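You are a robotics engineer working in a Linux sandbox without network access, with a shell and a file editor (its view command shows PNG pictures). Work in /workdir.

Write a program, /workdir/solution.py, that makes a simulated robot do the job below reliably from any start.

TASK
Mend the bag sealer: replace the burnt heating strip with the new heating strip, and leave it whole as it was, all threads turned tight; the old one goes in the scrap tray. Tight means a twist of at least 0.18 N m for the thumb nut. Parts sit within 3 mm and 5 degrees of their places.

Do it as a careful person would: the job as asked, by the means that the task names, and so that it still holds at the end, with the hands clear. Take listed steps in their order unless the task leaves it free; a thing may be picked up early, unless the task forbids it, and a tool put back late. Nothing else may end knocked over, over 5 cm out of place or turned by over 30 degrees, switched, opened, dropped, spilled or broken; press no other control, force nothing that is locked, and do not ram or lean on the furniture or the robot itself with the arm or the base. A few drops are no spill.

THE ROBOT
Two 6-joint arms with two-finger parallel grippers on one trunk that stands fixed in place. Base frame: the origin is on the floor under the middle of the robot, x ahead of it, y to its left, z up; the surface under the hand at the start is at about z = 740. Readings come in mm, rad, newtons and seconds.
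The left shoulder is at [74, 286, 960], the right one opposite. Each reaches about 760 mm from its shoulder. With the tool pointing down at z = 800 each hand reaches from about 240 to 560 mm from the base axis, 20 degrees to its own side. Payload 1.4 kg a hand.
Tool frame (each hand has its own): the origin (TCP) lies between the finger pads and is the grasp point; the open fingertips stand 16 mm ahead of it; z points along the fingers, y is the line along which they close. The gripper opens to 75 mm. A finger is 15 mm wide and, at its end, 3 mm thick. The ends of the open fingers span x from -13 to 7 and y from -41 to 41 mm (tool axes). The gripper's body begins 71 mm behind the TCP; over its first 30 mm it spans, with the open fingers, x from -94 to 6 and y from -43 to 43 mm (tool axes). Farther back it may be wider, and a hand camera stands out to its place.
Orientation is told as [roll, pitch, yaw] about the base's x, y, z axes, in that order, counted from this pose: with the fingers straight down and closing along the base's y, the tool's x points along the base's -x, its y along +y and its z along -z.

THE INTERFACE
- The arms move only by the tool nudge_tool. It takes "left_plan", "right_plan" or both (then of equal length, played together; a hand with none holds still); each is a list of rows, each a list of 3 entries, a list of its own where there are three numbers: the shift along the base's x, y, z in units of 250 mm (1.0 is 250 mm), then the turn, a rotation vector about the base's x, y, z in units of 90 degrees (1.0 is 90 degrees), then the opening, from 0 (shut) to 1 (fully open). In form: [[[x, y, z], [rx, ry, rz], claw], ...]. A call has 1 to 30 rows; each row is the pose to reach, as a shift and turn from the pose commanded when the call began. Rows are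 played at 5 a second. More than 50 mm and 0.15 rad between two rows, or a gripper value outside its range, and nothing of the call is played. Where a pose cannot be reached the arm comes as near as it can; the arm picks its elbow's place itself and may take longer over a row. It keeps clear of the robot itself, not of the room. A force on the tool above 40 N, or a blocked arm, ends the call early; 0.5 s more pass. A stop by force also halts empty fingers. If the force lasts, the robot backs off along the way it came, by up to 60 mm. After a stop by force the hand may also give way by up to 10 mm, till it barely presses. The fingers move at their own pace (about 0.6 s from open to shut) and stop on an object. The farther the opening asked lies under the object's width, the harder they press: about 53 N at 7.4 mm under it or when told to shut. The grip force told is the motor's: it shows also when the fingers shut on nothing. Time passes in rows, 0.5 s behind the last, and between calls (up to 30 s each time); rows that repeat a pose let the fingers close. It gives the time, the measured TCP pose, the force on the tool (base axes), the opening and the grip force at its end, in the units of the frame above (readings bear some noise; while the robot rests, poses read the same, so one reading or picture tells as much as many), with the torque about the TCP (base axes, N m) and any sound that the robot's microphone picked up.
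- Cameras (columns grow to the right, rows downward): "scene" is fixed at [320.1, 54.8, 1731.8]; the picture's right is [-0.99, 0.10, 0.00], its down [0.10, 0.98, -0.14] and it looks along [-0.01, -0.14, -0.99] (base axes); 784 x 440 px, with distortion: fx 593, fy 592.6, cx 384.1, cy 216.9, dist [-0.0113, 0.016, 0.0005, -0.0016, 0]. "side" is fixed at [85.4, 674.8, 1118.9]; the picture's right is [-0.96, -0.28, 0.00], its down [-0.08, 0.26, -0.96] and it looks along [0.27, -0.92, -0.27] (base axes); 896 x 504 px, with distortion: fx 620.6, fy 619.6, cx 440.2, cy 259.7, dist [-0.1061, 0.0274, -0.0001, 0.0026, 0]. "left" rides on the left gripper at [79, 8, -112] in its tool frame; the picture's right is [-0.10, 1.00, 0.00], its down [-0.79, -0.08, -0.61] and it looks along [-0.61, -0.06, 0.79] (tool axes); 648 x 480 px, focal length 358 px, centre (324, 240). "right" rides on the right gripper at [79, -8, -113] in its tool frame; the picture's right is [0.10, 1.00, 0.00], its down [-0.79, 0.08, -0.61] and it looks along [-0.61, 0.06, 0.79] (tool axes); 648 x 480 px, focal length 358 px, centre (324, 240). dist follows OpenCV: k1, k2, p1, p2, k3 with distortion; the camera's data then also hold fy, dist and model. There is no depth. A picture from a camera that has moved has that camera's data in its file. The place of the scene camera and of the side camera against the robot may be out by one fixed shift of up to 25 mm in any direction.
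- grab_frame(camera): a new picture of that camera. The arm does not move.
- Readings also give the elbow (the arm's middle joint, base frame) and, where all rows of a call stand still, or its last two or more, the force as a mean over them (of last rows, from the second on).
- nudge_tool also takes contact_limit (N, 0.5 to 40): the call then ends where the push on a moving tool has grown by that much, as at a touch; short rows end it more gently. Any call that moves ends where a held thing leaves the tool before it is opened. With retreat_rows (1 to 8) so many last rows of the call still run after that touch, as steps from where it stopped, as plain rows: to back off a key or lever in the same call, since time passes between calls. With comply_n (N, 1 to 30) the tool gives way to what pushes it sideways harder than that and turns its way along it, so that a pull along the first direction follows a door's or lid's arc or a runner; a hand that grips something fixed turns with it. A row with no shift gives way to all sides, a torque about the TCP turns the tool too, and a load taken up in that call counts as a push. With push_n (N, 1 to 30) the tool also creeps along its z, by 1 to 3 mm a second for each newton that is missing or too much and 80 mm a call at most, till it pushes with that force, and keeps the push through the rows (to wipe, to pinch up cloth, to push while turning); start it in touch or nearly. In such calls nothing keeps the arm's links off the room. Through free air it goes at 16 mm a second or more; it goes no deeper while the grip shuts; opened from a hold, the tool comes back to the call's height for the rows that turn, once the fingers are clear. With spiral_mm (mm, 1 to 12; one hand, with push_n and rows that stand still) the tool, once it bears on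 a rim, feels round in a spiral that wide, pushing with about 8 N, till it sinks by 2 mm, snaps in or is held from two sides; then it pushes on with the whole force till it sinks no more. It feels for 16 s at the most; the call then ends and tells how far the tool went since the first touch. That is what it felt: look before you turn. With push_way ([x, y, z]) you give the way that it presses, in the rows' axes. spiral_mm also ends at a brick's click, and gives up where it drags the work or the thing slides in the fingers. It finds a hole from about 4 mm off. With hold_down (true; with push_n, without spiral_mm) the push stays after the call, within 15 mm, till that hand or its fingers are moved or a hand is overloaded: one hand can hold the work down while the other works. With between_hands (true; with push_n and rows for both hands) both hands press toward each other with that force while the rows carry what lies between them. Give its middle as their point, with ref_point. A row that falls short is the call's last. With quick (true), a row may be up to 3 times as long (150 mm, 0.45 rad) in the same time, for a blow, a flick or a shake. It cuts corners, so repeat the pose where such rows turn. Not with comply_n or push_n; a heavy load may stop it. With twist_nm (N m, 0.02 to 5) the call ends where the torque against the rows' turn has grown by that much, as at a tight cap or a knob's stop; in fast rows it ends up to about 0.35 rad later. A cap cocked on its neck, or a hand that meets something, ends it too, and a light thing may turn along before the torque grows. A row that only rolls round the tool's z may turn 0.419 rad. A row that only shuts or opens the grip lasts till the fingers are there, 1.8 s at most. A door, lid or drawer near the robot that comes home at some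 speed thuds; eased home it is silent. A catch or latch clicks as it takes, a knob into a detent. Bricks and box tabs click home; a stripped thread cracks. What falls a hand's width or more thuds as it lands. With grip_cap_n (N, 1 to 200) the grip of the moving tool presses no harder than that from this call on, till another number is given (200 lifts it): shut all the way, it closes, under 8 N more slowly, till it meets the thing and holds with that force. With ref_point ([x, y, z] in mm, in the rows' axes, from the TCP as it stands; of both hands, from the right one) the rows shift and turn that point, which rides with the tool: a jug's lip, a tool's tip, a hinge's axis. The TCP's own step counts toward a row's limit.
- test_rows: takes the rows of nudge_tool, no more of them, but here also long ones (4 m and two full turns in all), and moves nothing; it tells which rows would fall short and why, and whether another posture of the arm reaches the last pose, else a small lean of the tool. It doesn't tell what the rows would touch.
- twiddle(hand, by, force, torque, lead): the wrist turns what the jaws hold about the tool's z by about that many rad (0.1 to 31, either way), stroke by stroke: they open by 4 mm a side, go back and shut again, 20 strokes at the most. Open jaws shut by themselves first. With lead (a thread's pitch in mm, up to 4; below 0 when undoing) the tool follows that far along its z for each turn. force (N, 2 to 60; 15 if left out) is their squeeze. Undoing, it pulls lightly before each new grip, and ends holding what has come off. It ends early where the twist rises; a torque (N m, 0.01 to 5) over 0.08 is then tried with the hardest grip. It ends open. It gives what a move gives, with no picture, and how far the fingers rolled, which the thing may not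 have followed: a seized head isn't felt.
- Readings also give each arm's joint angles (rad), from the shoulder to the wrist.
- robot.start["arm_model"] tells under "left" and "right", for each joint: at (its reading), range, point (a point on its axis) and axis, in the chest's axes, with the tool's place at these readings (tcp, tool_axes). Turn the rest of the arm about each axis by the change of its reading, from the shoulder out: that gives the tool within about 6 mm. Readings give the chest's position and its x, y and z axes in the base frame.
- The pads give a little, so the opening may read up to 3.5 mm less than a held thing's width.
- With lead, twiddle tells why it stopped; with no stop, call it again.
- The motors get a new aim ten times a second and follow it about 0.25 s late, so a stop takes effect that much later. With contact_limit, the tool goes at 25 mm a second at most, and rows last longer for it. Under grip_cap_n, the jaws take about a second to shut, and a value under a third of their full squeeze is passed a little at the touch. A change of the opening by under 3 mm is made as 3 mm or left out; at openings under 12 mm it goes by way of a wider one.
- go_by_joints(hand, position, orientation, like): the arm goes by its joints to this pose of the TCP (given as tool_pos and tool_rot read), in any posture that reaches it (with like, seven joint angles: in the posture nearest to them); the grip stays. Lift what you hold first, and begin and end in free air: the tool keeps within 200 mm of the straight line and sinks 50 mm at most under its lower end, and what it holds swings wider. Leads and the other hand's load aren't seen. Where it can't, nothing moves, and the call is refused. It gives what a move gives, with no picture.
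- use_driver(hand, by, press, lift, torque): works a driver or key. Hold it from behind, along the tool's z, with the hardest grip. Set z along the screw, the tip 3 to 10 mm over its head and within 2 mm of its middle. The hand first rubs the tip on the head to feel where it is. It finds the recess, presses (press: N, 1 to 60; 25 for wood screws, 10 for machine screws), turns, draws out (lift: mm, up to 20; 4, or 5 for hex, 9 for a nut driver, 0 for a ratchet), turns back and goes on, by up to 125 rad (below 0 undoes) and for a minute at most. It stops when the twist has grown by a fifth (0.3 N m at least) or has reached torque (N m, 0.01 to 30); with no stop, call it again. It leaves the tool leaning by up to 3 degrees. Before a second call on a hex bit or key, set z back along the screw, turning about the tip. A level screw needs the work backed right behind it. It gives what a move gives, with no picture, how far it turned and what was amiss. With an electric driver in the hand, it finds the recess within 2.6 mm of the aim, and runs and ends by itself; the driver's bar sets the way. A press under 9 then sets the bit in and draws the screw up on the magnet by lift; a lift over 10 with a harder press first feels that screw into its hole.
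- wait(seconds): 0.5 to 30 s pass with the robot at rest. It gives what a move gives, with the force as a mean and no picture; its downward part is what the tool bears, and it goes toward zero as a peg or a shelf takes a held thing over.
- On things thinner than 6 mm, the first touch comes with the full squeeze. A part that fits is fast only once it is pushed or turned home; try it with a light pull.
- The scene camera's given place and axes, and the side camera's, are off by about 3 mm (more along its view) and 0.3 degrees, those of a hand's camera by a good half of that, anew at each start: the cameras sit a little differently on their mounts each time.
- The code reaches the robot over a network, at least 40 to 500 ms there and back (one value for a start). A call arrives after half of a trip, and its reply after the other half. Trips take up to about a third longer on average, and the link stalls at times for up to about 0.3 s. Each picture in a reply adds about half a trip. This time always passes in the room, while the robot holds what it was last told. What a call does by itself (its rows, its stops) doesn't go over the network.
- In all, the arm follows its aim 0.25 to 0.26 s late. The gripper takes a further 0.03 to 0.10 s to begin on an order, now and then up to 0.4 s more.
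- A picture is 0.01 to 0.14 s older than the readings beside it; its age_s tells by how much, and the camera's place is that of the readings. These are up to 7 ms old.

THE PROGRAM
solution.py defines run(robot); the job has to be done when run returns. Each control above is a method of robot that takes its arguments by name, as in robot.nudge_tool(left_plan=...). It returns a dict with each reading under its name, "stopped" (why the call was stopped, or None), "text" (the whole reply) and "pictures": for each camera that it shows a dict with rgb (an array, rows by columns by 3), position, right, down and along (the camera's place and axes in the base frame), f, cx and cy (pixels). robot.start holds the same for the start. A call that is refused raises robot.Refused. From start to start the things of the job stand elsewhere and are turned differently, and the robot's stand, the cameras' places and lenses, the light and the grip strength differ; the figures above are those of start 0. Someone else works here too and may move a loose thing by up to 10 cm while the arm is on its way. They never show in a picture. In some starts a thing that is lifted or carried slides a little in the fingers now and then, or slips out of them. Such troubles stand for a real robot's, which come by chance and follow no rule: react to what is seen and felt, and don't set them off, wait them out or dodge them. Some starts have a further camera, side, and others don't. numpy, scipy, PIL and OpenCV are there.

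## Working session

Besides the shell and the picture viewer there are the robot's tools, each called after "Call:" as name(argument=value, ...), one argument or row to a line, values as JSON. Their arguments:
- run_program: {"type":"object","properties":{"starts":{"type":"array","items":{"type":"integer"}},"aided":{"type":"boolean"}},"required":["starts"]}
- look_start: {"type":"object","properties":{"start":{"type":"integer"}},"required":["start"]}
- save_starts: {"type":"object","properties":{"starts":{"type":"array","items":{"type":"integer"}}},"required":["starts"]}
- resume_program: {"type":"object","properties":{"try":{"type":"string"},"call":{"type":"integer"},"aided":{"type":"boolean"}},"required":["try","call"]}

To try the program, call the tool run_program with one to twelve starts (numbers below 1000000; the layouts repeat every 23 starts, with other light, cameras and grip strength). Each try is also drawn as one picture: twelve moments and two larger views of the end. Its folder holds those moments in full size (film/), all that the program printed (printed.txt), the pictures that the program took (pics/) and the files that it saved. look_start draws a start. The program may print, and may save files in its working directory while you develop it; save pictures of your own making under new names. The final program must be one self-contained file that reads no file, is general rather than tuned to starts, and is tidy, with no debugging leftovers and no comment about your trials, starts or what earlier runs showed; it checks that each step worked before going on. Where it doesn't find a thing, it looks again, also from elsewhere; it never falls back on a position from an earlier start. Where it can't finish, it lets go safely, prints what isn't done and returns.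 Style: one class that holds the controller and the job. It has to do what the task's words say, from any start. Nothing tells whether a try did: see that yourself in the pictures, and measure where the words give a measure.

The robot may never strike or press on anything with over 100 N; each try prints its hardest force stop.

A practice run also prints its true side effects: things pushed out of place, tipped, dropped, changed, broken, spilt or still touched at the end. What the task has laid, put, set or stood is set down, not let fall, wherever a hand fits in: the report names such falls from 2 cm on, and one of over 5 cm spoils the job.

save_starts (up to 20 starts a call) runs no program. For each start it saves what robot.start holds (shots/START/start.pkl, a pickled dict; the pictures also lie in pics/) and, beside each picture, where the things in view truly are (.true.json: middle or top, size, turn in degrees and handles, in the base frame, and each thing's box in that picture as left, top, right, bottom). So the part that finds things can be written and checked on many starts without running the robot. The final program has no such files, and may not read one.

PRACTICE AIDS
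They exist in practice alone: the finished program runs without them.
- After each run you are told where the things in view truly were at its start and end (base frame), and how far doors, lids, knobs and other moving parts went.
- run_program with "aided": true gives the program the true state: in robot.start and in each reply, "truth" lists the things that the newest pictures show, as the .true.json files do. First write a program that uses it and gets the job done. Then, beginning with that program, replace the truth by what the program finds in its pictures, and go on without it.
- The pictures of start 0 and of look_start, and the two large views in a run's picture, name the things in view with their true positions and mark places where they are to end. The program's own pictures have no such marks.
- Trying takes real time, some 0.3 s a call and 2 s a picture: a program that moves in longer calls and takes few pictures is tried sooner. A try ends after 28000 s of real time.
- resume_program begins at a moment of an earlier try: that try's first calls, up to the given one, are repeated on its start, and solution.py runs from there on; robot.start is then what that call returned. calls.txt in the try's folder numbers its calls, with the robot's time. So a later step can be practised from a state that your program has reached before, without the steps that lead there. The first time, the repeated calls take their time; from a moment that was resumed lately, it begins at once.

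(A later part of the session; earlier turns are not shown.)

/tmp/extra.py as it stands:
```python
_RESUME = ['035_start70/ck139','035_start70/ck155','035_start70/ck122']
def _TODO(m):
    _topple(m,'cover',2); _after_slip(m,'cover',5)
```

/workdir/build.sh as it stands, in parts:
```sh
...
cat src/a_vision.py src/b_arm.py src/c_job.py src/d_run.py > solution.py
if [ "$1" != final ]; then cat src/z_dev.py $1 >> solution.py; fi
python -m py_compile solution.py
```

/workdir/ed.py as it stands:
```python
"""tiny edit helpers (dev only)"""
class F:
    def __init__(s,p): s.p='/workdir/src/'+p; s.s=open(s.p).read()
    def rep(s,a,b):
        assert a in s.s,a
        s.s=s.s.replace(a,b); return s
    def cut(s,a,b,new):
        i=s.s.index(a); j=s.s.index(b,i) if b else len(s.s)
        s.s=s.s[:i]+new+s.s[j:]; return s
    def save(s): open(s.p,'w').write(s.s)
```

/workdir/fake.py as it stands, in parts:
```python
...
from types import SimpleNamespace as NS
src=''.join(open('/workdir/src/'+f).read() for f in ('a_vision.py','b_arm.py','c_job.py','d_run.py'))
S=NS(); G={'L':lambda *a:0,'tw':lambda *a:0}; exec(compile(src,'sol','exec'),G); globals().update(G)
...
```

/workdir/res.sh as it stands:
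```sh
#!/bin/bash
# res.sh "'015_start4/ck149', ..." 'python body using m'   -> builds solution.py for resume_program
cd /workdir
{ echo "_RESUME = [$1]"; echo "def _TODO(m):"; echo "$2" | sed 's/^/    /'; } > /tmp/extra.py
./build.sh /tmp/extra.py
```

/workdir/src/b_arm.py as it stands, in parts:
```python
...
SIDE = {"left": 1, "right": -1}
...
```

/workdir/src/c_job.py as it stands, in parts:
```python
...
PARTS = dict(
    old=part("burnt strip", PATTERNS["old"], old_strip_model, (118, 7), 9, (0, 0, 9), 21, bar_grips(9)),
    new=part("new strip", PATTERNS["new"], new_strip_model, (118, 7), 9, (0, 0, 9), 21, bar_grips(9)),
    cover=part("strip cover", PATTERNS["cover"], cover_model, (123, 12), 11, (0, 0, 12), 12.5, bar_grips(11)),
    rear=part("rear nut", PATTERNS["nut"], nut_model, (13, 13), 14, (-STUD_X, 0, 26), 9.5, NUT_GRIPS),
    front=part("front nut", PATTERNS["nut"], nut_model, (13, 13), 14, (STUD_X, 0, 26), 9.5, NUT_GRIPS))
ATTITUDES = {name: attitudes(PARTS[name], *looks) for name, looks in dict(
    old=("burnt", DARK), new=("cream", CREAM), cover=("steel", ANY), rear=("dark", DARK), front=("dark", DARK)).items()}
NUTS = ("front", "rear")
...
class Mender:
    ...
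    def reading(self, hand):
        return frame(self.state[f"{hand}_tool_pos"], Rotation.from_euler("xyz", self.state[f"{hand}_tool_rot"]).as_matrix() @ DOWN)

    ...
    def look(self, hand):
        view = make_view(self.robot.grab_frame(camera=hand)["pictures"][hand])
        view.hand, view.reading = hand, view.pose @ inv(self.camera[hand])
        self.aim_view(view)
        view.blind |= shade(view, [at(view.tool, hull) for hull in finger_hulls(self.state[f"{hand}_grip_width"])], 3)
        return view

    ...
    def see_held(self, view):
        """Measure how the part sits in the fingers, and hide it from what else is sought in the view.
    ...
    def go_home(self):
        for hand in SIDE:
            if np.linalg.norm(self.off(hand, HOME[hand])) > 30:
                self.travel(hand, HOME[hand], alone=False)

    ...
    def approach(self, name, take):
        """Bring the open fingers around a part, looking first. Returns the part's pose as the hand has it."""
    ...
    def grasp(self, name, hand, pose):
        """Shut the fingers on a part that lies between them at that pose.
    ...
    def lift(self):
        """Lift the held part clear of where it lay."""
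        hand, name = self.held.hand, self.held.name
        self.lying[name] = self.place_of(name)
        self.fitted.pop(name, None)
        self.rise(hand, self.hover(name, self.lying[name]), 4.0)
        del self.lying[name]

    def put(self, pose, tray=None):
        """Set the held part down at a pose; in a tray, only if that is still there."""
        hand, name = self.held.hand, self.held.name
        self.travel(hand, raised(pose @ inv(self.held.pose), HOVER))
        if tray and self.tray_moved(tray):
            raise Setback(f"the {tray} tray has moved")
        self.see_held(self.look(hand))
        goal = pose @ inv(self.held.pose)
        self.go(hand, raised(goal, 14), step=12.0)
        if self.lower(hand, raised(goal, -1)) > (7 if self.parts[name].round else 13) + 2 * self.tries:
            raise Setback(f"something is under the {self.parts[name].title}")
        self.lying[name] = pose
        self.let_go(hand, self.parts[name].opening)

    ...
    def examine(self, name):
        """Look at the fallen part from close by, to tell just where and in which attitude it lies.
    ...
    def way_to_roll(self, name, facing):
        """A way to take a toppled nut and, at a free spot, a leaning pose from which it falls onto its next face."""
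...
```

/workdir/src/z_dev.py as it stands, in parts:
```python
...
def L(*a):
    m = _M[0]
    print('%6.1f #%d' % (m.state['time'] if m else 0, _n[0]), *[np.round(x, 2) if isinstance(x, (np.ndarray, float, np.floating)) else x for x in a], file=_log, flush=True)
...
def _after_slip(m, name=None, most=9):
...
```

```bash
cd /workdir; r=runs/046_start70; grep -vE "span 6|span 10|shift \[|CHECKP" $r/log.txt | cut -c1-200 | head -90
```

```text
 351.4 #139 > way_to_pass cover
 351.4 #139    pass ('right', '[279.4 123.1 758. ] [-180.    0. -174.]', '[ 350.     5.5 1000. ] [-90.   0.   0.]', ['[ 284.   -12.5 1000. ] [ 90.   0. 180.]', '[ 407.8    8.5 1000. ] [ -90.    0. -16
 351.4 #139 > approach cover
 352.6 #140   nudge r n2 d[-2.1  0.8  0.8] r[-0.  -0.3  0.5]  -> [279.6, 132.8, 787.7] F[1.1, 1.0, -2.0] M[0.02, 0.01, 0.0] w44.5 0N 
 352.6 #141   locate 1 cover_model span 8 share 0.9 vis 0.69 chg [0.79 0.87 4.32 1.   0.18 0.04] sd [0.34 0.08 0.9  1.65 0.71 0.06]
 354.0 #142   nudge r n3 d[  2.    1.6 -12.3] r[-0.2 -0.   0.1]  -> [282.4, 135.6, 779.8] F[-0.6, -0.8, 0.4] M[0.0, 0.03, -0.02] w44.5 0N 
 355.8 #143   nudge r n6 d[ -0.6  -0.4 -18.4] r[-0.4  0.3  0.2] {'contact_limit': 15} -> [282.4, 136.2, 762.8] F[0.4, -0.7, 0.5] M[-0.03, 0.02, -0.01] w44.5 0N 
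 356.7 #144   nudge r n2 d[ 0.   0.  -3.8] r[0. 0. 0.] {'contact_limit': 15} -> [282.1, 136.2, 761.4] F[0.0, 0.0, 1.9] M[0.03, -0.01, 0.0] w44.3 0N 
 357.7 #145   nudge r n2 d[ 0.   0.  -2.4] r[0. 0. 0.] {'contact_limit': 15} -> [281.8, 136.4, 761.2] F[0.5, -0.6, 3.4] M[0.08, 0.01, 0.02] w44.3 0N 
 359.1 #146   nudge r n3 d[-0.  0.  0.] r[ 0. -0. -0.]  -> [282.6, 137.9, 760.7] F[-0.2, -1.3, 2.7] M[0.03, -0.05, -0.03] w23.4 59N 
 359.1 #146 > lift
 361.9 #147   nudge r n11 d[ 1.3  3.  36. ] r[0.5 0.2 0.1]  -> [281.8, 136.5, 783.4] F[2.2, 2.8, -0.1] M[0.01, 0.04, 0.0] w23.4 59N 
 361.9 #147 > pass_over
 366.4 #148   nudge r n19 d[  -1.  -145.3  219.3] r[89.6  5.1 -2.7]  -> [283.2, -6.1, 1007.6] F[-1.1, -0.9, 0.3] M[-0.01, 0.07, 0.0] w23.4 59N 
 367.3 #149   nudge r n2 d[-2.2 -2.3 -3.4] r[-0.3 -0.6  0.9]  -> [279.2, -8.2, 1002.6] F[0.1, 0.1, -0.9] M[-0.09, 0.07, -0.03] w23.4 58N 
 370.9 #150   nudge l n14 d[ 156.8 -345.2   12. ] r[-86.6 -28.8  -8.2]  -> [392.9, 57.3, 1004.7] F[-0.1, -1.1, 0.4] M[0.0, -0.02, 0.02] w49.9 0N 
 372.6 #151   nudge l n6 d[ 14.6 -48.9  -0.1] r[-0.2 -0.1 -0. ]  -> [408.0, 9.6, 1006.1] F[-0.1, -0.7, 0.2] M[0.03, -0.05, -0.02] w49.9 0N 
 374.2 #152   nudge l n3 d[-0.  0.  0.] r[-0. -0. -0.]  -> [408.3, 9.3, 1002.7] F[0.1, 0.0, 0.3] M[-0.01, -0.01, -0.04] w23.2 59N 
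 375.6 #153   nudge r n3 d[0. 0. 0.] r[-0. -0.  0.]  -> [279.4, -8.4, 1002.8] F[0.3, -0.6, 0.6] M[0.0, -0.01, -0.03] w50.4 0N 
 377.4 #154   nudge r n6 d[  1.6 -50.1  -0.5] r[-0.6 -0.7 -0.4]  -> [281.7, -58.6, 1005.3] F[0.1, 0.2, 0.5] M[-0.02, 0.06, -0.01] w50.4 0N 
 377.4 #154 > set_aside
 377.4 #154 > way_to_park cover
 377.4 #154    spot left [345. 145. 751.] [0.  0.  5.9] cpu 0.47
 377.4 #154 > put
 381.2 #155   nudge r n14 d[ -35.4 -282.5  -14.2] r[-91.6  -0.1  -4.4]  -> [246.7, -341.6, 990.2] F[1.0, 0.3, 0.5] M[0.0, 0.03, 0.01] w50.4 0N 
 384.7 #156   nudge l n14 d[   0.4  140.5 -220.2] r[90.2  4.7  6.5]  -> [408.7, 150.4, 782.6] F[-0.1, 0.3, 0.0] M[-0.03, -0.1, 0.0] w23.2 60N 
 384.7 #157   locate 3 contour_model span 30 share 0.82 vis 0.37 chg [  0.14   0.43 -13.94  -0.26  -3.91   0.15] sd [2.21 0.22 0.6  0.98 0.91 0.15]
 384.7 #157    held [62.8  0.3  6.2] [179.4 -10.8 179.8]
 386.1 #158   nudge l n2 d[ 1.6 -0.8  2.7] r[-0.1  3.9 -0.1]  -> [410.6, 148.0, 786.0] F[-0.7, 0.2, -0.1] M[0.02, -0.06, -0.04] w23.2 59N 
 387.7 #159   nudge l n5 d[ -0.    0.6 -15.3] r[0.2 0.2 0.3] {'contact_limit': 15} -> [410.7, 148.3, 771.8] F[-0.3, 0.2, 1.1] M[0.01, 0.0, -0.01] w23.2 59N 
 388.7 #160   nudge l n2 d[ 0.3 -1.3  1.4] r[-0.1 -0.   0.1]  -> [410.0, 147.6, 772.3] F[-1.0, -0.1, -0.5] M[0.03, -0.07, 0.03] w23.2 59N 
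 390.1 #161   nudge l n3 d[ 0. -0.  0.] r[-0. -0.  0.]  -> [410.5, 147.4, 772.6] F[-0.1, -0.5, -0.4] M[0.01, 0.0, -0.02] w32.2 0N 
 391.4 #162   nudge l n4 d[-0.4 -0.8 28.8] r[0.  0.  0.2]  -> [409.2, 148.0, 798.5] F[0.3, -0.8, -0.3] M[-0.01, 0.02, 0.03] w32.2 0N 
 394.5 #163   nudge l n12 d[-174.8  256.1  191.8] r[-2.5 10.2 16.7]  -> [235.6, 402.9, 991.1] F[-0.3, -0.1, 0.1] M[-0.03, 0.01, 0.03] w32.2 0N 
 394.5 #163 > regroup
 394.5 #163 > regroup
 394.5 #163 > find_things
 394.5 #166    STRAY cover (123, 12) [341.5 144.4 750.9] [ 0.  -0.   6.2] truth []
 394.5 #166 > recover
 394.5 #166 > examine cover
 406.4 #167   nudge r n16 d[  28.3  488.8 -183.2] r[2.6 0.7 6.3]  -> [277.4, 148.9, 810.5] F[-1.2, -1.4, 0.1] M[-0.02, 0.02, -0.02] w44.5 0N 
 406.4 #168   locate 19 cover_model span 30 share 0.31 vis 0.59 chg [ -0.14 -30.06   0.69   0.3   -0.02  -0.26] sd [15.    0.7   7.99 10.    4.98  0.42]
 406.4 #168   locate 20 contour_model span 30 share 0.25 vis 0.59 chg [ -0.09 -21.85   0.78  -0.96  -0.32  -0.3 ] sd [2.54 1.32 7.88 2.23 4.47 0.27]
 406.4 #168   locate 21 contour_model span 30 share 0.44 vis 0.69 chg [30.16 -6.61  0.6  -1.36  0.07 -0.25] sd [0.65 0.13 1.07 6.54 0.8  0.06]
 406.4 #168 !! SETBACK examine the strip cover isn't where it seemed to be
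 406.4 #168 > regroup
 406.4 #168 > regroup
 410.2 #169   nudge r n3 d[-0.  0.  0.] r[ 0. -0. -0.]  -> [277.0, 149.4, 810.6] F[-0.2, 0.0, 0.4] M[-0.01, 0.04, 0.02] w54.4 0N 
 411.5 #170   nudge r n4 d[-0.5  0.4 28.1] r[ 0.  -0.2 -0. ]  -> [274.9, 147.2, 832.6] F[1.1, 1.5, 0.1] M[0.04, 0.0, 0.0] w54.4 0N 
 411.5 #170 > find_things
 415.4 #171   nudge r n16 d[ -29.3 -489.1  155.9] r[-2.4 -0.6 -6.2]  -> [244.2, -340.6, 992.1] F[-0.3, -0.1, -0.4] M[0.0, -0.01, -0.02] w54.4 0N 
 415.4 #174    STRAY cover (123, 12) [440.7 139.7 751. ] [0.  0.  6.3] truth []
 424.8 #176   nudge l n4 d[ 34.4  18.5 -43.5] r[  8.7 -17.9   6.3]  -> [270.8, 421.1, 949.8] F[0.1, -0.9, 0.5] M[-0.02, 0.03, -0.02] w75.1 0N 
 426.9 #178   nudge l n7 d[  20.3 -170.    -2. ] r[  0.1   0.  -41.6]  -> [289.7, 252.3, 946.5] F[-0.4, 0.0, 0.2] M[-0.02, 0.0, -0.02] w75.1 0N 
 428.8 #180   nudge l n6 d[   1.6 -171.9    1.7] r[  0.   -0.2 -31.7]  -> [291.2, 80.5, 949.1] F[0.0, 0.8, 0.4] M[0.01, -0.03, -0.02] w75.1 0N 
 431.2 #182   nudge l n8 d[139.6 170.5  -0.4] r[ 0.1  0.1 35.9]  -> [431.2, 251.2, 949.7] F[-1.0, 0.0, 0.1] M[-0.03, 0.01, -0.02] w75.1 0N 
 433.2 #184   nudge l n6 d[  -0.  -170.7   -0.6] r[  0.    0.5 -22.6]  -> [431.3, 78.4, 950.5] F[2.3, -0.7, 0.6] M[0.04, 0.0, -0.02] w75.1 0N 
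 435.1 #186   nudge l n6 d[ -30.  -158.5   -0.7] r[ -0.2  -0.1 -17.7]  -> [400.6, -82.9, 951.0] F[0.5, -1.3, 0.6] M[-0.02, 0.02, 0.01] w75.1 0N 
 439.2 #188   nudge l n16 d[-165.8  486.8   40.1] r[ 5.3 21.  70.5]  -> [232.5, 406.5, 986.6] F[-1.8, 0.1, -0.2] M[-0.01, -0.05, -0.03] w75.1 0N 
 441.0 #189   nudge r n6 d[ 31.4 -80.9 -43.3] r[ -4.5 -19.8 -29.3]  -> [277.5, -422.1, 949.5] F[-0.8, 0.8, -0.8] M[0.04, -0.01, 0.0] w75.1 0N 
 443.1 #191   nudge r n7 d[ 17.7 174.6  -0.8] r[-0.1 -0.1 41.7]  -> [292.8, -245.6, 946.1] F[-0.3, -1.0, 0.0] M[0.0, 0.05, -0.01] w75.1 0N 
 445.0 #193   nudge r n6 d[ -0.6 171.5   2.9] r[-0.2 -0.1 31.9]  -> [294.1, -78.6, 950.7] F[-0.1, -0.8, 0.3] M[-0.01, 0.02, -0.03] w75.1 0N 
 446.7 #195   nudge r n5 d[138.3   5.4  -1.3] r[ -0.2   0.4 -13.2]  -> [431.3, -71.1, 950.5] F[0.7, -0.2, -0.1] M[0.01, -0.03, 0.02] w75.1 0N 
 448.7 #197   nudge r n6 d[-32.  159.   -0.8] r[-0.1 -0.1 17.1]  -> [399.3, 87.6, 950.1] F[-0.5, -0.9, -0.9] M[-0.01, -0.03, -0.02] w75.1 0N 
 448.7 #198 > recover
 448.7 #198 > examine cover
 452.4 #199   nudge r n14 d[-153.  -428.7   40.6] r[ -8.6  18.8 -47.3]  -> [247.1, -339.9, 989.0] F[-0.2, 0.2, -0.1] M[-0.05, 0.01, -0.02] w75.1 0N 
 453.8 #200   nudge l n3 d[ 0. -0.  0.] r[ 0. -0.  0.]  -> [232.5, 406.7, 986.9] F[-0.3, 0.3, 0.4] M[0.02, 0.0, 0.01] w43.9 0N 
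 456.8 #201   nudge l n12 d[ 144.5 -275.6 -178.4] r[  1.2 -10.4 -16.5]  -> [380.5, 131.9, 808.1] F[0.3, 0.1, 0.1] M[0.01, 0.02, -0.03] w43.9 0N 
 456.8 #202   locate 35 cover_model span 30 share 0.24 vis 1.0 chg [ 2.85 -3.08  0.69  0.44 -0.1  -0.32] sd [7.41 0.24 2.9  8.58 1.76 0.22]
 456.8 #202   locate 36 contour_model span 30 share 0.61 vis 0.72 chg [-3.84 -5.15  2.24 14.45 -0.54 -0.19] sd [10.51  0.94  5.73  2.03  0.57  0.13]
 456.8 #202   locate 37 contour_model span 30 share 0.8 vis 0.85 chg [-6.02 -3.56 -5.21  0.69  0.06 -0.37] sd [3.3  0.33 1.72 1.58 0.38 0.04]
 456.8 #202    brass 0.0
 456.8 #202    EXAMINED cover (123, 12) 11.0  [433.1 135.1 751. ] [0.  0.  5.9]
 456.8 #202 > way_to_pass cover
 456.8 #202    pass ('left', '[364.6 128.1 758.1] [-180.    10.  -174.1]', '[ 350.    -5.5 1000. ] [90.  0.  0.]', ['[ 281.2   12.6 1000. ] [ -90.    0. -170.]', '[ 407.8   -8.5 1000. ] [ 90.   0. 165
 456.8 #202 > approach cover
 460.6 #203   nudge l n2 d[-11.   -5.3 -19.8] r[ 0.4 -0.1 -0.3]  -> [369.3, 126.9, 788.7] F[-0.9, 0.4, 1.0] M[-0.04, -0.02, 0.03] w43.9 0N 
 460.6 #204   locate 38 contour_model span 8 share 0.81 vis 0.8 chg [ 8.98 -0.01 -2.26  0.39  0.29 -0.05] sd [0.54 0.27 1.51 1.56 0.4  0.04]
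 461.8 #205   nudge l n2 d[ 7.7  0.8 -0.2] r[-0.  -0.  -0.3]  -> [376.4, 127.0, 789.1] F[-0.2, -0.2, 0.4] M[-0.03, -0.01, -0.01] w43.9 0N 
 461.8 #206   locate 39 contour_model span 8 share 0.83 vis 0.83 chg [ 2.84  0.88 -3.4   1.62  0.2   0.3 ] sd [0.15 0.05 0.48 0.9  0.39 0.04]
 463.2 #207   nudge l n3 d[  1.3   1.5 -12.4] r[-0.1  0.1  0.5]  -> [379.0, 128.1, 778.0] F[0.0, 0.4, -0.4] M[0.01, 0.02, 0.0] w43.9 0N 
 465.0 #208   nudge l n6 d[ -0.4   0.3 -16.8] r[-0.1  0.4  0.1] {'contact_limit': 15} -> [378.7, 128.7, 762.1] F[0.8, -0.6, 0.9] M[0.0, 0.01, 0.01] w43.9 0N 
 466.4 #209   nudge l n3 d[ 0. -0.  0.] r[-0. -0.  0.]  -> [378.5, 128.9, 761.7] F[-0.7, 0.4, 0.7] M[-0.02, -0.03, -0.05] w23.0 59N 
 466.4 #209 > lift
 468.7 #210   nudge l n9 d[ 0.2  0.2 29.3] r[0.2 0.2 0.1]  -> [374.7, 131.5, 785.2] F[0.5, -0.3, -1.2] M[0.0, 0.03, -0.01] w23.0 59N 
 468.7 #210 > pass_over
 473.3 #211   nudge l n19 d[ -95.1 -117.9  217.2] r[-90.9  -6.   -5.9]  -> [282.8, 10.7, 1003.4] F[0.2, -0.5, 0.7] M[0.03, 0.08, 0.03] w23.0 59N 
 474.2 #212   nudge l n2 d[-1.9  2.   0.6] r[ 0.3 -1.1 -0.9]  -> [280.2, 12.0, 1002.5] F[-0.1, -0.8, -0.5] M[0.03, 0.03, -0.04] w23.0 59N 
 475.6 #213   nudge r n3 d[0. 0. 0.] r[ 0. -0. -0.]  -> [246.8, -340.4, 988.9] F[0.4, -0.3, 0.3] M[0.02, -0.02, 0.01] w50.0 0N 
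```

```bash
cd /workdir; cat > e9.py <<'EOF'
from ed import F
f=F('c_job.py')
f.rep('''        self.see_held(self.look(hand))
        goal = pose''','''        if self.parts[name] is PARTS[name]:
            self.see_held(self.look(hand))
        goal = pose''')
f.save()
open('src/z_dev.py','a').write('''
def _topple_nut(m, name, att):
    m.sent = {h: m.reading(h) for h in SIDE}; m.stray = name
    for k in range(att):
        if k: facing = -m.examine(name)
        else: facing = None; m.parts[name] = ATTITUDES[name][2]
        way = m.way_to_roll(name, facing)
        m.grasp(name, way.take.hand, m.approach(name, way.take)); m.lift(); m.put(way.pose); m.lying[name] = way.spot
    m.last[name] = m.lying[name]; m.go_home()
def _series(m, cases):
    for name, att in cases:
        L('=== CASE', name, att)
        try: (_topple_nut if name in NUTS else _topple)(m, name, att)
        except Setback as e: print('toppling failed', e)
        L('=== TOPPLED'); t = m.state['time']; _after_slip(m, name, 6); print(name, att, 'took', round(m.state['time'] - t))
        if m.stray: break
''')
EOF
python e9.py; ./res.sh "'035_start70/ck139','035_start71/ck145','035_start76/ck146'" "_series(m,{70:[('cover',1),('front',1),('new',2)],71:[('front',2),('new',1),('cover',1)],76:[('rear',1),('new',2),('rear',2)]}[{139:70,145:71,146:76}[_n[0]]])"
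```

```text
(no output)
```

Call:
resume_program(
  try="035_start70",
  call=139,
)

```text
start 70: the program ran to its end; ended at 713 s after 202 calls; force stops 0; side effects: none; picture: runs/047_start70/film.png
truly, at the start (base frame, mm): bag sealer middle [468.0, -74.0, 803.0], turned -99.0 degrees; new heating strip middle [283.0, -43.0, 748.0], turned 107.0 degrees; strip cover middle [476.0, -47.0, 823.0], turned -99.0 degrees; thumb nut middle [493.0, 60.0, 836.0], turned -99.0 degrees; thumb nut middle [460.0, -153.0, 836.0], turned -99.0 degrees; scrap tray top [383.0, 281.0, 744.0], turned -174.0 degrees; sealer arm middle [431.0, -345.0, 958.0], turned to 140.0 degrees (shut 0.0, open 140.0); spares tray middle [295.0, -78.0, 748.0], turned -86.0 degrees; scrap tray middle [383.0, 281.0, 748.0], turned -174.0 degrees; bag sealer leaflet middle [723.0, -103.0, 873.0], turned -79.0 degrees
truly, at the end (base frame, mm): bag sealer middle [468.0, -74.0, 803.0], turned -98.0 degrees; new heating strip middle [308.0, -79.0, 748.0], turned 96.0 degrees; strip cover middle [352.0, 131.0, 745.0], turned 6.0 degrees; thumb nut middle [381.0, -4.0, 747.0], turned -105.0 degrees; thumb nut middle [311.0, -287.0, 747.0], turned -86.0 degrees; burnt heating strip middle [476.0, -46.0, 821.0], turned -98.0 degrees; scrap tray top [383.0, 281.0, 744.0], turned -174.0 degrees; spares tray middle [298.0, -79.0, 748.0], turned -85.0 degrees; sealer arm middle [431.0, -345.0, 958.0], turned to 140.0 degrees (shut 0.0, open 140.0); scrap tray middle [383.0, 281.0, 748.0], turned -174.0 degrees; bag sealer leaflet middle [723.0, -103.0, 873.0], turned -79.0 degrees
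truly, parts that move: sealer arm turns from 0 (shut) to 140 (open) degrees: 140 at the start, 140 to 140 on the way, 140 at the end
resume 035_start70/ck139.pkl 2.1
recovered cover
cover 1 took 88
recovered front
front 1 took 67
recovered new
new 2 took 88
cpu 50
```

Call:
resume_program(
  try="035_start71",
  call=145,
)

```text
start 71: the program ran to its end; ended at 821 s after 256 calls; force stops 0; side effects: none; picture: runs/048_start71/film.png
truly, at the start (base frame, mm): bag sealer middle [446.0, -79.0, 803.0], turned -88.0 degrees; new heating strip middle [237.0, -75.0, 748.0], turned -92.0 degrees; strip cover middle [449.0, -51.0, 823.0], turned -88.0 degrees; thumb nut middle [445.0, 57.0, 836.0], turned -88.0 degrees; thumb nut middle [454.0, -159.0, 836.0], turned -88.0 degrees; burnt heating strip middle [449.0, -51.0, 821.0], turned -88.0 degrees; scrap tray top [366.0, 228.0, 744.0], turned -161.0 degrees; sealer arm middle [461.0, -353.0, 958.0], turned to 140.0 degrees (shut 0.0, open 140.0); spares tray middle [232.0, -75.0, 748.0], turned -92.0 degrees; scrap tray middle [366.0, 228.0, 748.0], turned -161.0 degrees
truly, at the end (base frame, mm): bag sealer middle [446.0, -79.0, 803.0], turned -88.0 degrees; new heating strip middle [238.0, -82.0, 748.0], turned -88.0 degrees; strip cover middle [340.0, -4.0, 745.0], turned -87.0 degrees; thumb nut middle [386.0, 383.0, 747.0], turned -104.0 degrees; thumb nut middle [343.0, -230.0, 747.0], turned -34.0 degrees; burnt heating strip middle [449.0, -51.0, 821.0], turned -87.0 degrees; scrap tray top [366.0, 228.0, 744.0], turned -161.0 degrees; spares tray middle [232.0, -75.0, 748.0], turned -92.0 degrees; scrap tray middle [366.0, 228.0, 748.0], turned -161.0 degrees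; bag sealer leaflet middle [673.0, -18.0, 873.0], turned -95.0 degrees; sealer arm middle [462.0, -353.0, 958.0], turned to 140.0 degrees (shut 0.0, open 140.0)
truly, parts that move: sealer arm turns from 0 (shut) to 140 (open) degrees: 140 at the start, 140 to 140 on the way, 140 at the end
resume 035_start71/ck145.pkl 2.6
Setback the front nut isn't where it seemed to be
recovered front
front 2 took 101
recovered new
new 1 took 74
recovered cover
cover 1 took 143
cpu 62
```

Call:
resume_program(
  try="035_start76",
  call=146,
)

```text
start 76: the program ran to its end; ended at 524 s after 85 calls; force stops 0; side effects: none; picture: runs/049_start76/film.png
truly, at the start (base frame, mm): bag sealer middle [441.0, -194.0, 803.0], turned -113.0 degrees; new heating strip middle [246.0, -168.0, 748.0], turned -89.0 degrees; strip cover middle [456.0, -170.0, 823.0], turned -113.0 degrees; thumb nut middle [497.0, -70.0, 836.0], turned -113.0 degrees; thumb nut middle [414.0, -270.0, 836.0], turned -113.0 degrees; scrap tray top [364.0, 136.0, 744.0], turned -165.0 degrees; sealer arm middle [339.0, -449.0, 958.0], turned to 140.0 degrees (shut 0.0, open 140.0); spares tray middle [241.0, -168.0, 748.0], turned -89.0 degrees; scrap tray middle [364.0, 136.0, 748.0], turned -165.0 degrees; bag sealer leaflet middle [674.0, -146.0, 873.0], turned -93.0 degrees
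truly, at the end (base frame, mm): bag sealer middle [441.0, -194.0, 803.0], turned -113.0 degrees; new heating strip middle [246.0, -168.0, 748.0], turned -89.0 degrees; strip cover middle [389.0, -59.0, 745.0], turned -112.0 degrees; thumb nut middle [340.0, 12.0, 747.0], turned -125.0 degrees; thumb nut middle [501.0, -503.0, 747.0], turned 135.0 degrees; burnt heating strip middle [456.0, -170.0, 821.0], turned -113.0 degrees; scrap tray top [364.0, 136.0, 744.0], turned -165.0 degrees; sealer arm middle [339.0, -449.0, 958.0], turned to 140.0 degrees (shut 0.0, open 140.0); scrap tray middle [364.0, 136.0, 748.0], turned -165.0 degrees; bag sealer leaflet middle [674.0, -146.0, 873.0], turned -93.0 degrees; spares tray middle [241.0, -168.0, 748.0], turned -89.0 degrees
truly, parts that move: sealer arm turns from 0 (shut) to 140 (open) degrees: 140 at the start, 140 to 140 on the way, 140 at the end
resume 035_start76/ck146.pkl 0.8
Setback the rear nut slipped out of the fingers
recovered rear
rear 1 took 105
toppling failed no free way for the right hand
Setback no free way for the right hand
Setback no free way for the right hand
stray new
new 2 took 8
cpu 22
```

```bash
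cd /workdir; for r in runs/047* runs/048* runs/049*; do echo == $r; grep -E "===|EXAMINED|   roll|   pass|SETBACK|STRAY|brass|span 30" $r/log.txt | grep -v "span 6" | cut -c1-120 | sed 's/ chg.*//' | head -70; done
```

```text
== runs/047_start70
 351.4 #139 === CASE cover 1
 351.4 #139    pass ('right', '[279.4 123.1 758. ] [-180.    0. -174.]', '[350.    8.5 908.5] [-45.   0.   0.]', ['[284.
 381.9 #157   locate 3 contour_model span 30 share 0.73 vis 0.21
 393.7 #165 === TOPPLED
 393.7 #168    STRAY cover (123, 12) [347.9 157.5 751. ] [0.  0.  6.4] truth []
 404.6 #170   locate 19 cover_model span 30 share 0.37 vis 0.57
 404.6 #170   locate 20 contour_model span 30 share 0.7 vis 0.77
 404.6 #170   locate 21 contour_model span 30 share 0.53 vis 0.85
 404.6 #170    brass 0.0
 404.6 #170    EXAMINED cover (123, 5.5) 24.0  [358.  146.2 764. ] [0.  0.  5.9]
 404.6 #170    pass ('left', '[292.4 139.4 768. ] [-180.     0.  -174.1]', '[350.   -3.9 903.9] [45.  0.  0.]', ['[284. 
 442.3 #190   locate 25 cover_model span 30 share 0.88 vis 0.36
 460.6 #200   locate 26 cover_model span 30 share 0.91 vis 0.82
 460.6 #200   locate 27 contour_model span 30 share 0.58 vis 0.64
 460.6 #200   locate 28 contour_model span 30 share 0.86 vis 0.76
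 460.6 #200    brass 5312.31
 460.6 #200    EXAMINED cover (123, 12) 11 upright [330.  148.7 751. ] [ 0.   0.  -8.6]
 471.9 #208   locate 31 cover_model span 30 share 0.87 vis 0.26
 481.2 #215 === CASE front 1
 481.2 #215    roll ('right', '[371.5  72.5 757.5] [180.   40.  154.4]', '[ 225.  -311.8  756.2] [  0.  75. -90.]') cpu 
 511.7 #231 === TOPPLED
 511.7 #234    STRAY front (7.0, 13) [ 242.6 -313.5  766. ] [ 0.   0.  84.7] truth []
 519.1 #236   locate 52 nut_model span 30 share 0.27 vis 1.0
 519.1 #236   locate 53 contour_model span 30 share 0.9 vis 1.0
 519.1 #236   locate 54 contour_model span 30 share 0.39 vis 1.0
 519.1 #236    brass 97.58
 519.1 #236    EXAMINED front (7.0, 13) 26.0  [ 237.6 -311.3  766. ] [ 0.  0. 87.]
 519.1 #236    roll ('right', '[ 237.4 -314.5  764.7] [-180.   25.  -93.]', '[ 240.  -369.4  760.6] [-0. 55. 90.]') cpu 
 543.3 #252   locate 56 nut_model span 30 share 0.87 vis 1.0
 543.3 #252   locate 57 contour_model span 30 share 0.49 vis 1.0
 543.3 #252   locate 58 contour_model span 30 share 0.9 vis 1.0
 543.3 #252    brass 343.87
 543.3 #252    EXAMINED front (13, 13) 14 upright [ 243.7 -375.7  754. ] [ 0.   0.  80.9]
 578.7 #269 === CASE new 2
 578.7 #269    pass ('right', '[ 298.2 -110.5  762. ] [180.    0.  -73.4]', '[ 350.     4.5 1000. ] [-90.   0.   0.]', [
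 611.8 #285   locate 64 contour_model span 30 share 0.82 vis 0.28
 624.9 #293 === TOPPLED
 624.9 #296    STRAY new (118, 7) [306.9 -84.9 752.9] [ 0.   0.  96.3] truth []
 640.9 #299   locate 85 new_strip_model span 30 share 0.4 vis 0.77
 640.9 #299   locate 86 contour_model span 30 share 0.77 vis 0.74
 640.9 #299   locate 87 contour_model span 30 share 0.91 vis 0.78
 640.9 #299    brass 0.0
 640.9 #299    EXAMINED new (118, 7) 9.0  [304.3 -79.6 753. ] [ 0.   0.  95.9]
 640.9 #299    pass ('right', '[ 311.1 -145.3  762. ] [180.    0.  -84.1]', '[ 350.     4.5 1000. ] [-90.   0.   0.]', [
 674.0 #315   locate 90 new_strip_model span 30 share 0.93 vis 0.4
 692.1 #326   locate 91 new_strip_model span 30 share 0.94 vis 0.78
 692.1 #326   locate 92 contour_model span 30 share 0.72 vis 0.72
 692.1 #326   locate 93 contour_model span 30 share 0.92 vis 0.78
 692.1 #326    brass 0.0
 692.1 #326    EXAMINED new (118, 7) 9 upright [302.9 -78.3 753. ] [ 0.   0.  95.6]
 705.2 #335   locate 96 new_strip_model span 30 share 0.94 vis 0.41
== runs/048_start71
 354.6 #145 === CASE front 2
 354.6 #145    roll ('left', '[459.2 147.2 757.5] [180.   40.  159.1]', '[364.8 344.8 756.2] [ 0. 75. 45.]') cpu 0.14
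 382.0 #160   locate 2 nut_model span 30 share 0.12 vis 1.0
 382.0 #160   locate 3 contour_model span 30 share 0.87 vis 1.0
 382.0 #160   locate 4 contour_model span 30 share 0.36 vis 1.0
 382.0 #160    brass 0.0
 382.0 #160    EXAMINED front (7.0, 13) 26.0  [364.8 340.3 766. ] [ 0.   0.  44.5]
 382.0 #160    roll ('left', '[362.4 338.1 764.7] [-180.    25.  -135.5]', '[367.5 347.5 760.6] [-0. 55. 45.]') cpu 0.51
 411.2 #176 === TOPPLED
 411.2 #179    STRAY front (13, 13) [366.3 336.6 754. ] [ 0.  -0.   0.2] truth []
 418.7 #181   locate 28 nut_model span 30 share 0.6 vis 1.0
 418.7 #181   locate 29 contour_model span 30 share 0.43 vis 1.0
 418.7 #181   locate 30 contour_model span 30 share 0.89 vis 1.0
 418.7 #181    brass 0.0
 418.7 #181    EXAMINED front (13, 13) 14.0  [362.4 340.8 754. ] [0.  0.  6.9]
 418.7 #181    roll ('left', '[368.9 345.  756.4] [-180.   -30.  -147.3]', '[315.  348.2 756.2] [ -0. -75.  90.]') cpu 0
 444.6 #195   locate 32 nut_model span 30 share 0.14 vis 1.0
 444.6 #195   locate 33 contour_model span 30 share 0.34 vis 1.0
 444.6 #195   locate 34 contour_model span 30 share 0.31 vis 1.0
 444.6 #195 !! SETBACK examine the front nut isn't where it seemed to be
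 452.4 #201    STRAY front (7.0, 13) [314.  348.  766.1] [ 0.  -0.  84.7] truth []
 461.2 #204   locate 58 nut_model span 30 share 0.28 vis 1.0
 461.2 #204   locate 59 contour_model span 30 share 0.89 vis 1.0
 461.2 #204   locate 60 contour_model span 30 share 0.44 vis 1.0
 461.2 #204    brass 0.0
 461.2 #204    EXAMINED front (7.0, 13) 26.0  [312.  350.5 766. ] [ 0.   0.  90.1]
 461.2 #204    roll ('left', '[312.  354.5 764.5] [-180.   -10.   -89.9]', '[379.4 385.  760.6] [  0. -55.   0.]') cpu 0
 489.4 #219   locate 62 nut_model span 30 share 0.85 vis 1.0
 489.4 #219   locate 63 contour_model span 30 share 0.49 vis 1.0
 489.4 #219   locate 64 contour_model span 30 share 0.91 vis 1.0
 489.4 #219    brass 380.02
 489.4 #219    EXAMINED front (13, 13) 14 upright [389.3 385.1 754. ] [  0.    0.  106.8]
 512.3 #233 === CASE new 1
 512.3 #233    pass ('right', '[ 239.4 -142.4  762.1] [-180.     0.   -92.2]', '[350.    4.9 904.9] [-45.   0.   0.]', [
 546.0 #250   locate 70 contour_model span 30 share 0.46 vis 0.23
 558.6 #258 === TOPPLED
 558.6 #261    STRAY new (118, 4.5) [408.6 144.3 754. ] [ 0.   0.  17.9] truth []
 572.2 #263   locate 92 new_strip_model span 30 share 0.25 vis 0.83
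 572.2 #263   locate 93 contour_model span 30 share 0.93 vis 0.83
 572.2 #263   locate 94 contour_model span 30 share 0.5 vis 0.83
 572.2 #263    brass 3.6
 572.2 #263    EXAMINED new (118, 4.5) 14.0  [404.8 143.1 754. ] [ 0.   0.  16.5]
 572.2 #263    pass ('left', '[341.5 124.4 758. ] [-180.     0.  -163.5]', '[350.   -3.2 903.2] [45.  0.  0.]', ['[284. 
 603.3 #279   locate 97 new_strip_model span 30 share 0.93 vis 0.39
 613.9 #288   locate 98 new_strip_model span 30 share 0.94 vis 0.78
 613.9 #288   locate 99 contour_model span 30 share 0.52 vis 0.82
 613.9 #288   locate 100 contour_model span 30 share 0.92 vis 0.79
 613.9 #288    brass 0.0
 613.9 #288    EXAMINED new (118, 7) 9 upright [241.9 -83.1 753. ] [ 0.   0.  91.8]
 625.7 #296   locate 103 new_strip_model span 30 share 0.92 vis 0.4
 633.1 #301 === CASE cover 1
 633.1 #301    pass ('right', '[ 347.3 -104.3  757.9] [180.   -0.  -87.4]', '[350.    8.5 908.5] [-45.   0.   0.]', ['[2
 665.5 #317   locate 106 contour_model span 30 share 0.61 vis 0.2
 677.5 #324 === TOPPLED
 677.5 #327    STRAY cover (123, 12) [453.8 116.2 751. ] [-0.   0.  17.4] truth []
 688.4 #329   locate 123 cover_model span 30 share 0.34 vis 0.58
 688.4 #329   locate 124 contour_model span 30 share 0.62 vis 0.73
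 688.4 #329   locate 125 contour_model span 30 share 0.41 vis 0.79
 688.4 #329    brass 0.0
 688.4 #329    EXAMINED cover (123, 5.5) 24.0  [445.7 118.5 764. ] [ 0.   0.  16.2]
 688.4 #329    pass ('right', '[379.6  99.3 768.1] [-180.    10.  -163.8]', '[350.    3.9 903.9] [-45.   0.   0.]', ['[2
 732.7 #350   locate 128 cover_model span 30 share 0.08 vis 0.35
 749.9 #360   locate 129 cover_model span 30 share 0.34 vis 0.75
 749.9 #360   locate 130 contour_model span 30 share 0.7 vis 0.82
 749.9 #360   locate 131 contour_model span 30 share 0.85 vis 0.74
 749.9 #360    brass 0.0
 749.9 #360    EXAMINED cover (123, 12) 11.0  [329.    5.5 751. ] [ 0.   0.  91.9]
 749.9 #360    pass ('right', '[331.2 -60.5 758. ] [180.    0.  -88.1]', '[ 350.     5.5 1000. ] [-90.   0.   0.]', ['[ 
 784.4 #377   locate 134 cover_model span 30 share 0.88 vis 0.35
 800.9 #387   locate 135 cover_model span 30 share 0.9 vis 0.81
== runs/049_start76
 363.8 #146 === CASE rear 1
 363.8 #146    roll ('right', '[ 511.7 -327.6  756.4] [-180.   -30.   102.5]', '[ 510.  -326.8  756.2] [ -0. -75.  90.]'
 410.9 #165 === TOPPLED
 410.9 #168    STRAY rear (7.0, 13) [ 502.5 -319.   766. ] [-0.   0.  85.8] truth []
 423.8 #171   locate 20 nut_model span 30 share 0.24 vis 1.0
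 423.8 #171   locate 21 contour_model span 30 share 0.91 vis 1.0
 423.8 #171   locate 22 contour_model span 30 share 0.42 vis 1.0
 423.8 #171    brass 0.0
 423.8 #171    EXAMINED rear (7.0, 13) 26.0  [ 503.  -324.2  766. ] [  0.    0.  -89.6]
 423.8 #171    roll ('right', '[ 503.1 -328.2  764.5] [180.  -10.   90.4]', '[ 495.  -489.4  760.6] [  0. -55. -90.]') c
 439.8 #179 !! SETBACK put the rear nut slipped out of the fingers
 451.9 #186    STRAY rear (13, 13) [ 502.1 -452.1  754. ] [-0. -0.  0.] truth []
 491.8 #211   locate 42 nut_model span 30 share 0.85 vis 1.0
 491.8 #211   locate 43 contour_model span 30 share 0.62 vis 1.0
 491.8 #211   locate 44 contour_model span 30 share 0.79 vis 1.0
 491.8 #211    brass 421.26
 491.8 #211    EXAMINED rear (13, 13) 14 upright [ 496.8 -459.1  754. ] [ 0.  0. 31.]
 516.2 #227 === CASE new 2
 516.2 #227    pass ('right', '[ 248.9 -239.1  762. ] [180.   -0.  -88.8]', '[ 350.     4.5 1000. ] [-90.   0.   0.]', [
 516.2 #227 !! SETBACK approach no free way for the right hand
 516.2 #227 === TOPPLED
 520.2 #229 !! SETBACK find_things no free way for the right hand
 523.9 #231 !! SETBACK find_things no free way for the right hand
```

```bash
cd /workdir && cp -r src src_bak6 && wc -l src/* && cat build.sh
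```

```text
  423 src/a_vision.py
   87 src/b_arm.py
 1053 src/c_job.py
   86 src/d_run.py
  139 src/z_dev.py
 1788 total
#!/bin/bash
# build.sh [final | extra.py]
cd /workdir
cat src/a_vision.py src/b_arm.py src/c_job.py src/d_run.py > solution.py
if [ "$1" != final ]; then cat src/z_dev.py $1 >> solution.py; fi
python -m py_compile solution.py
```

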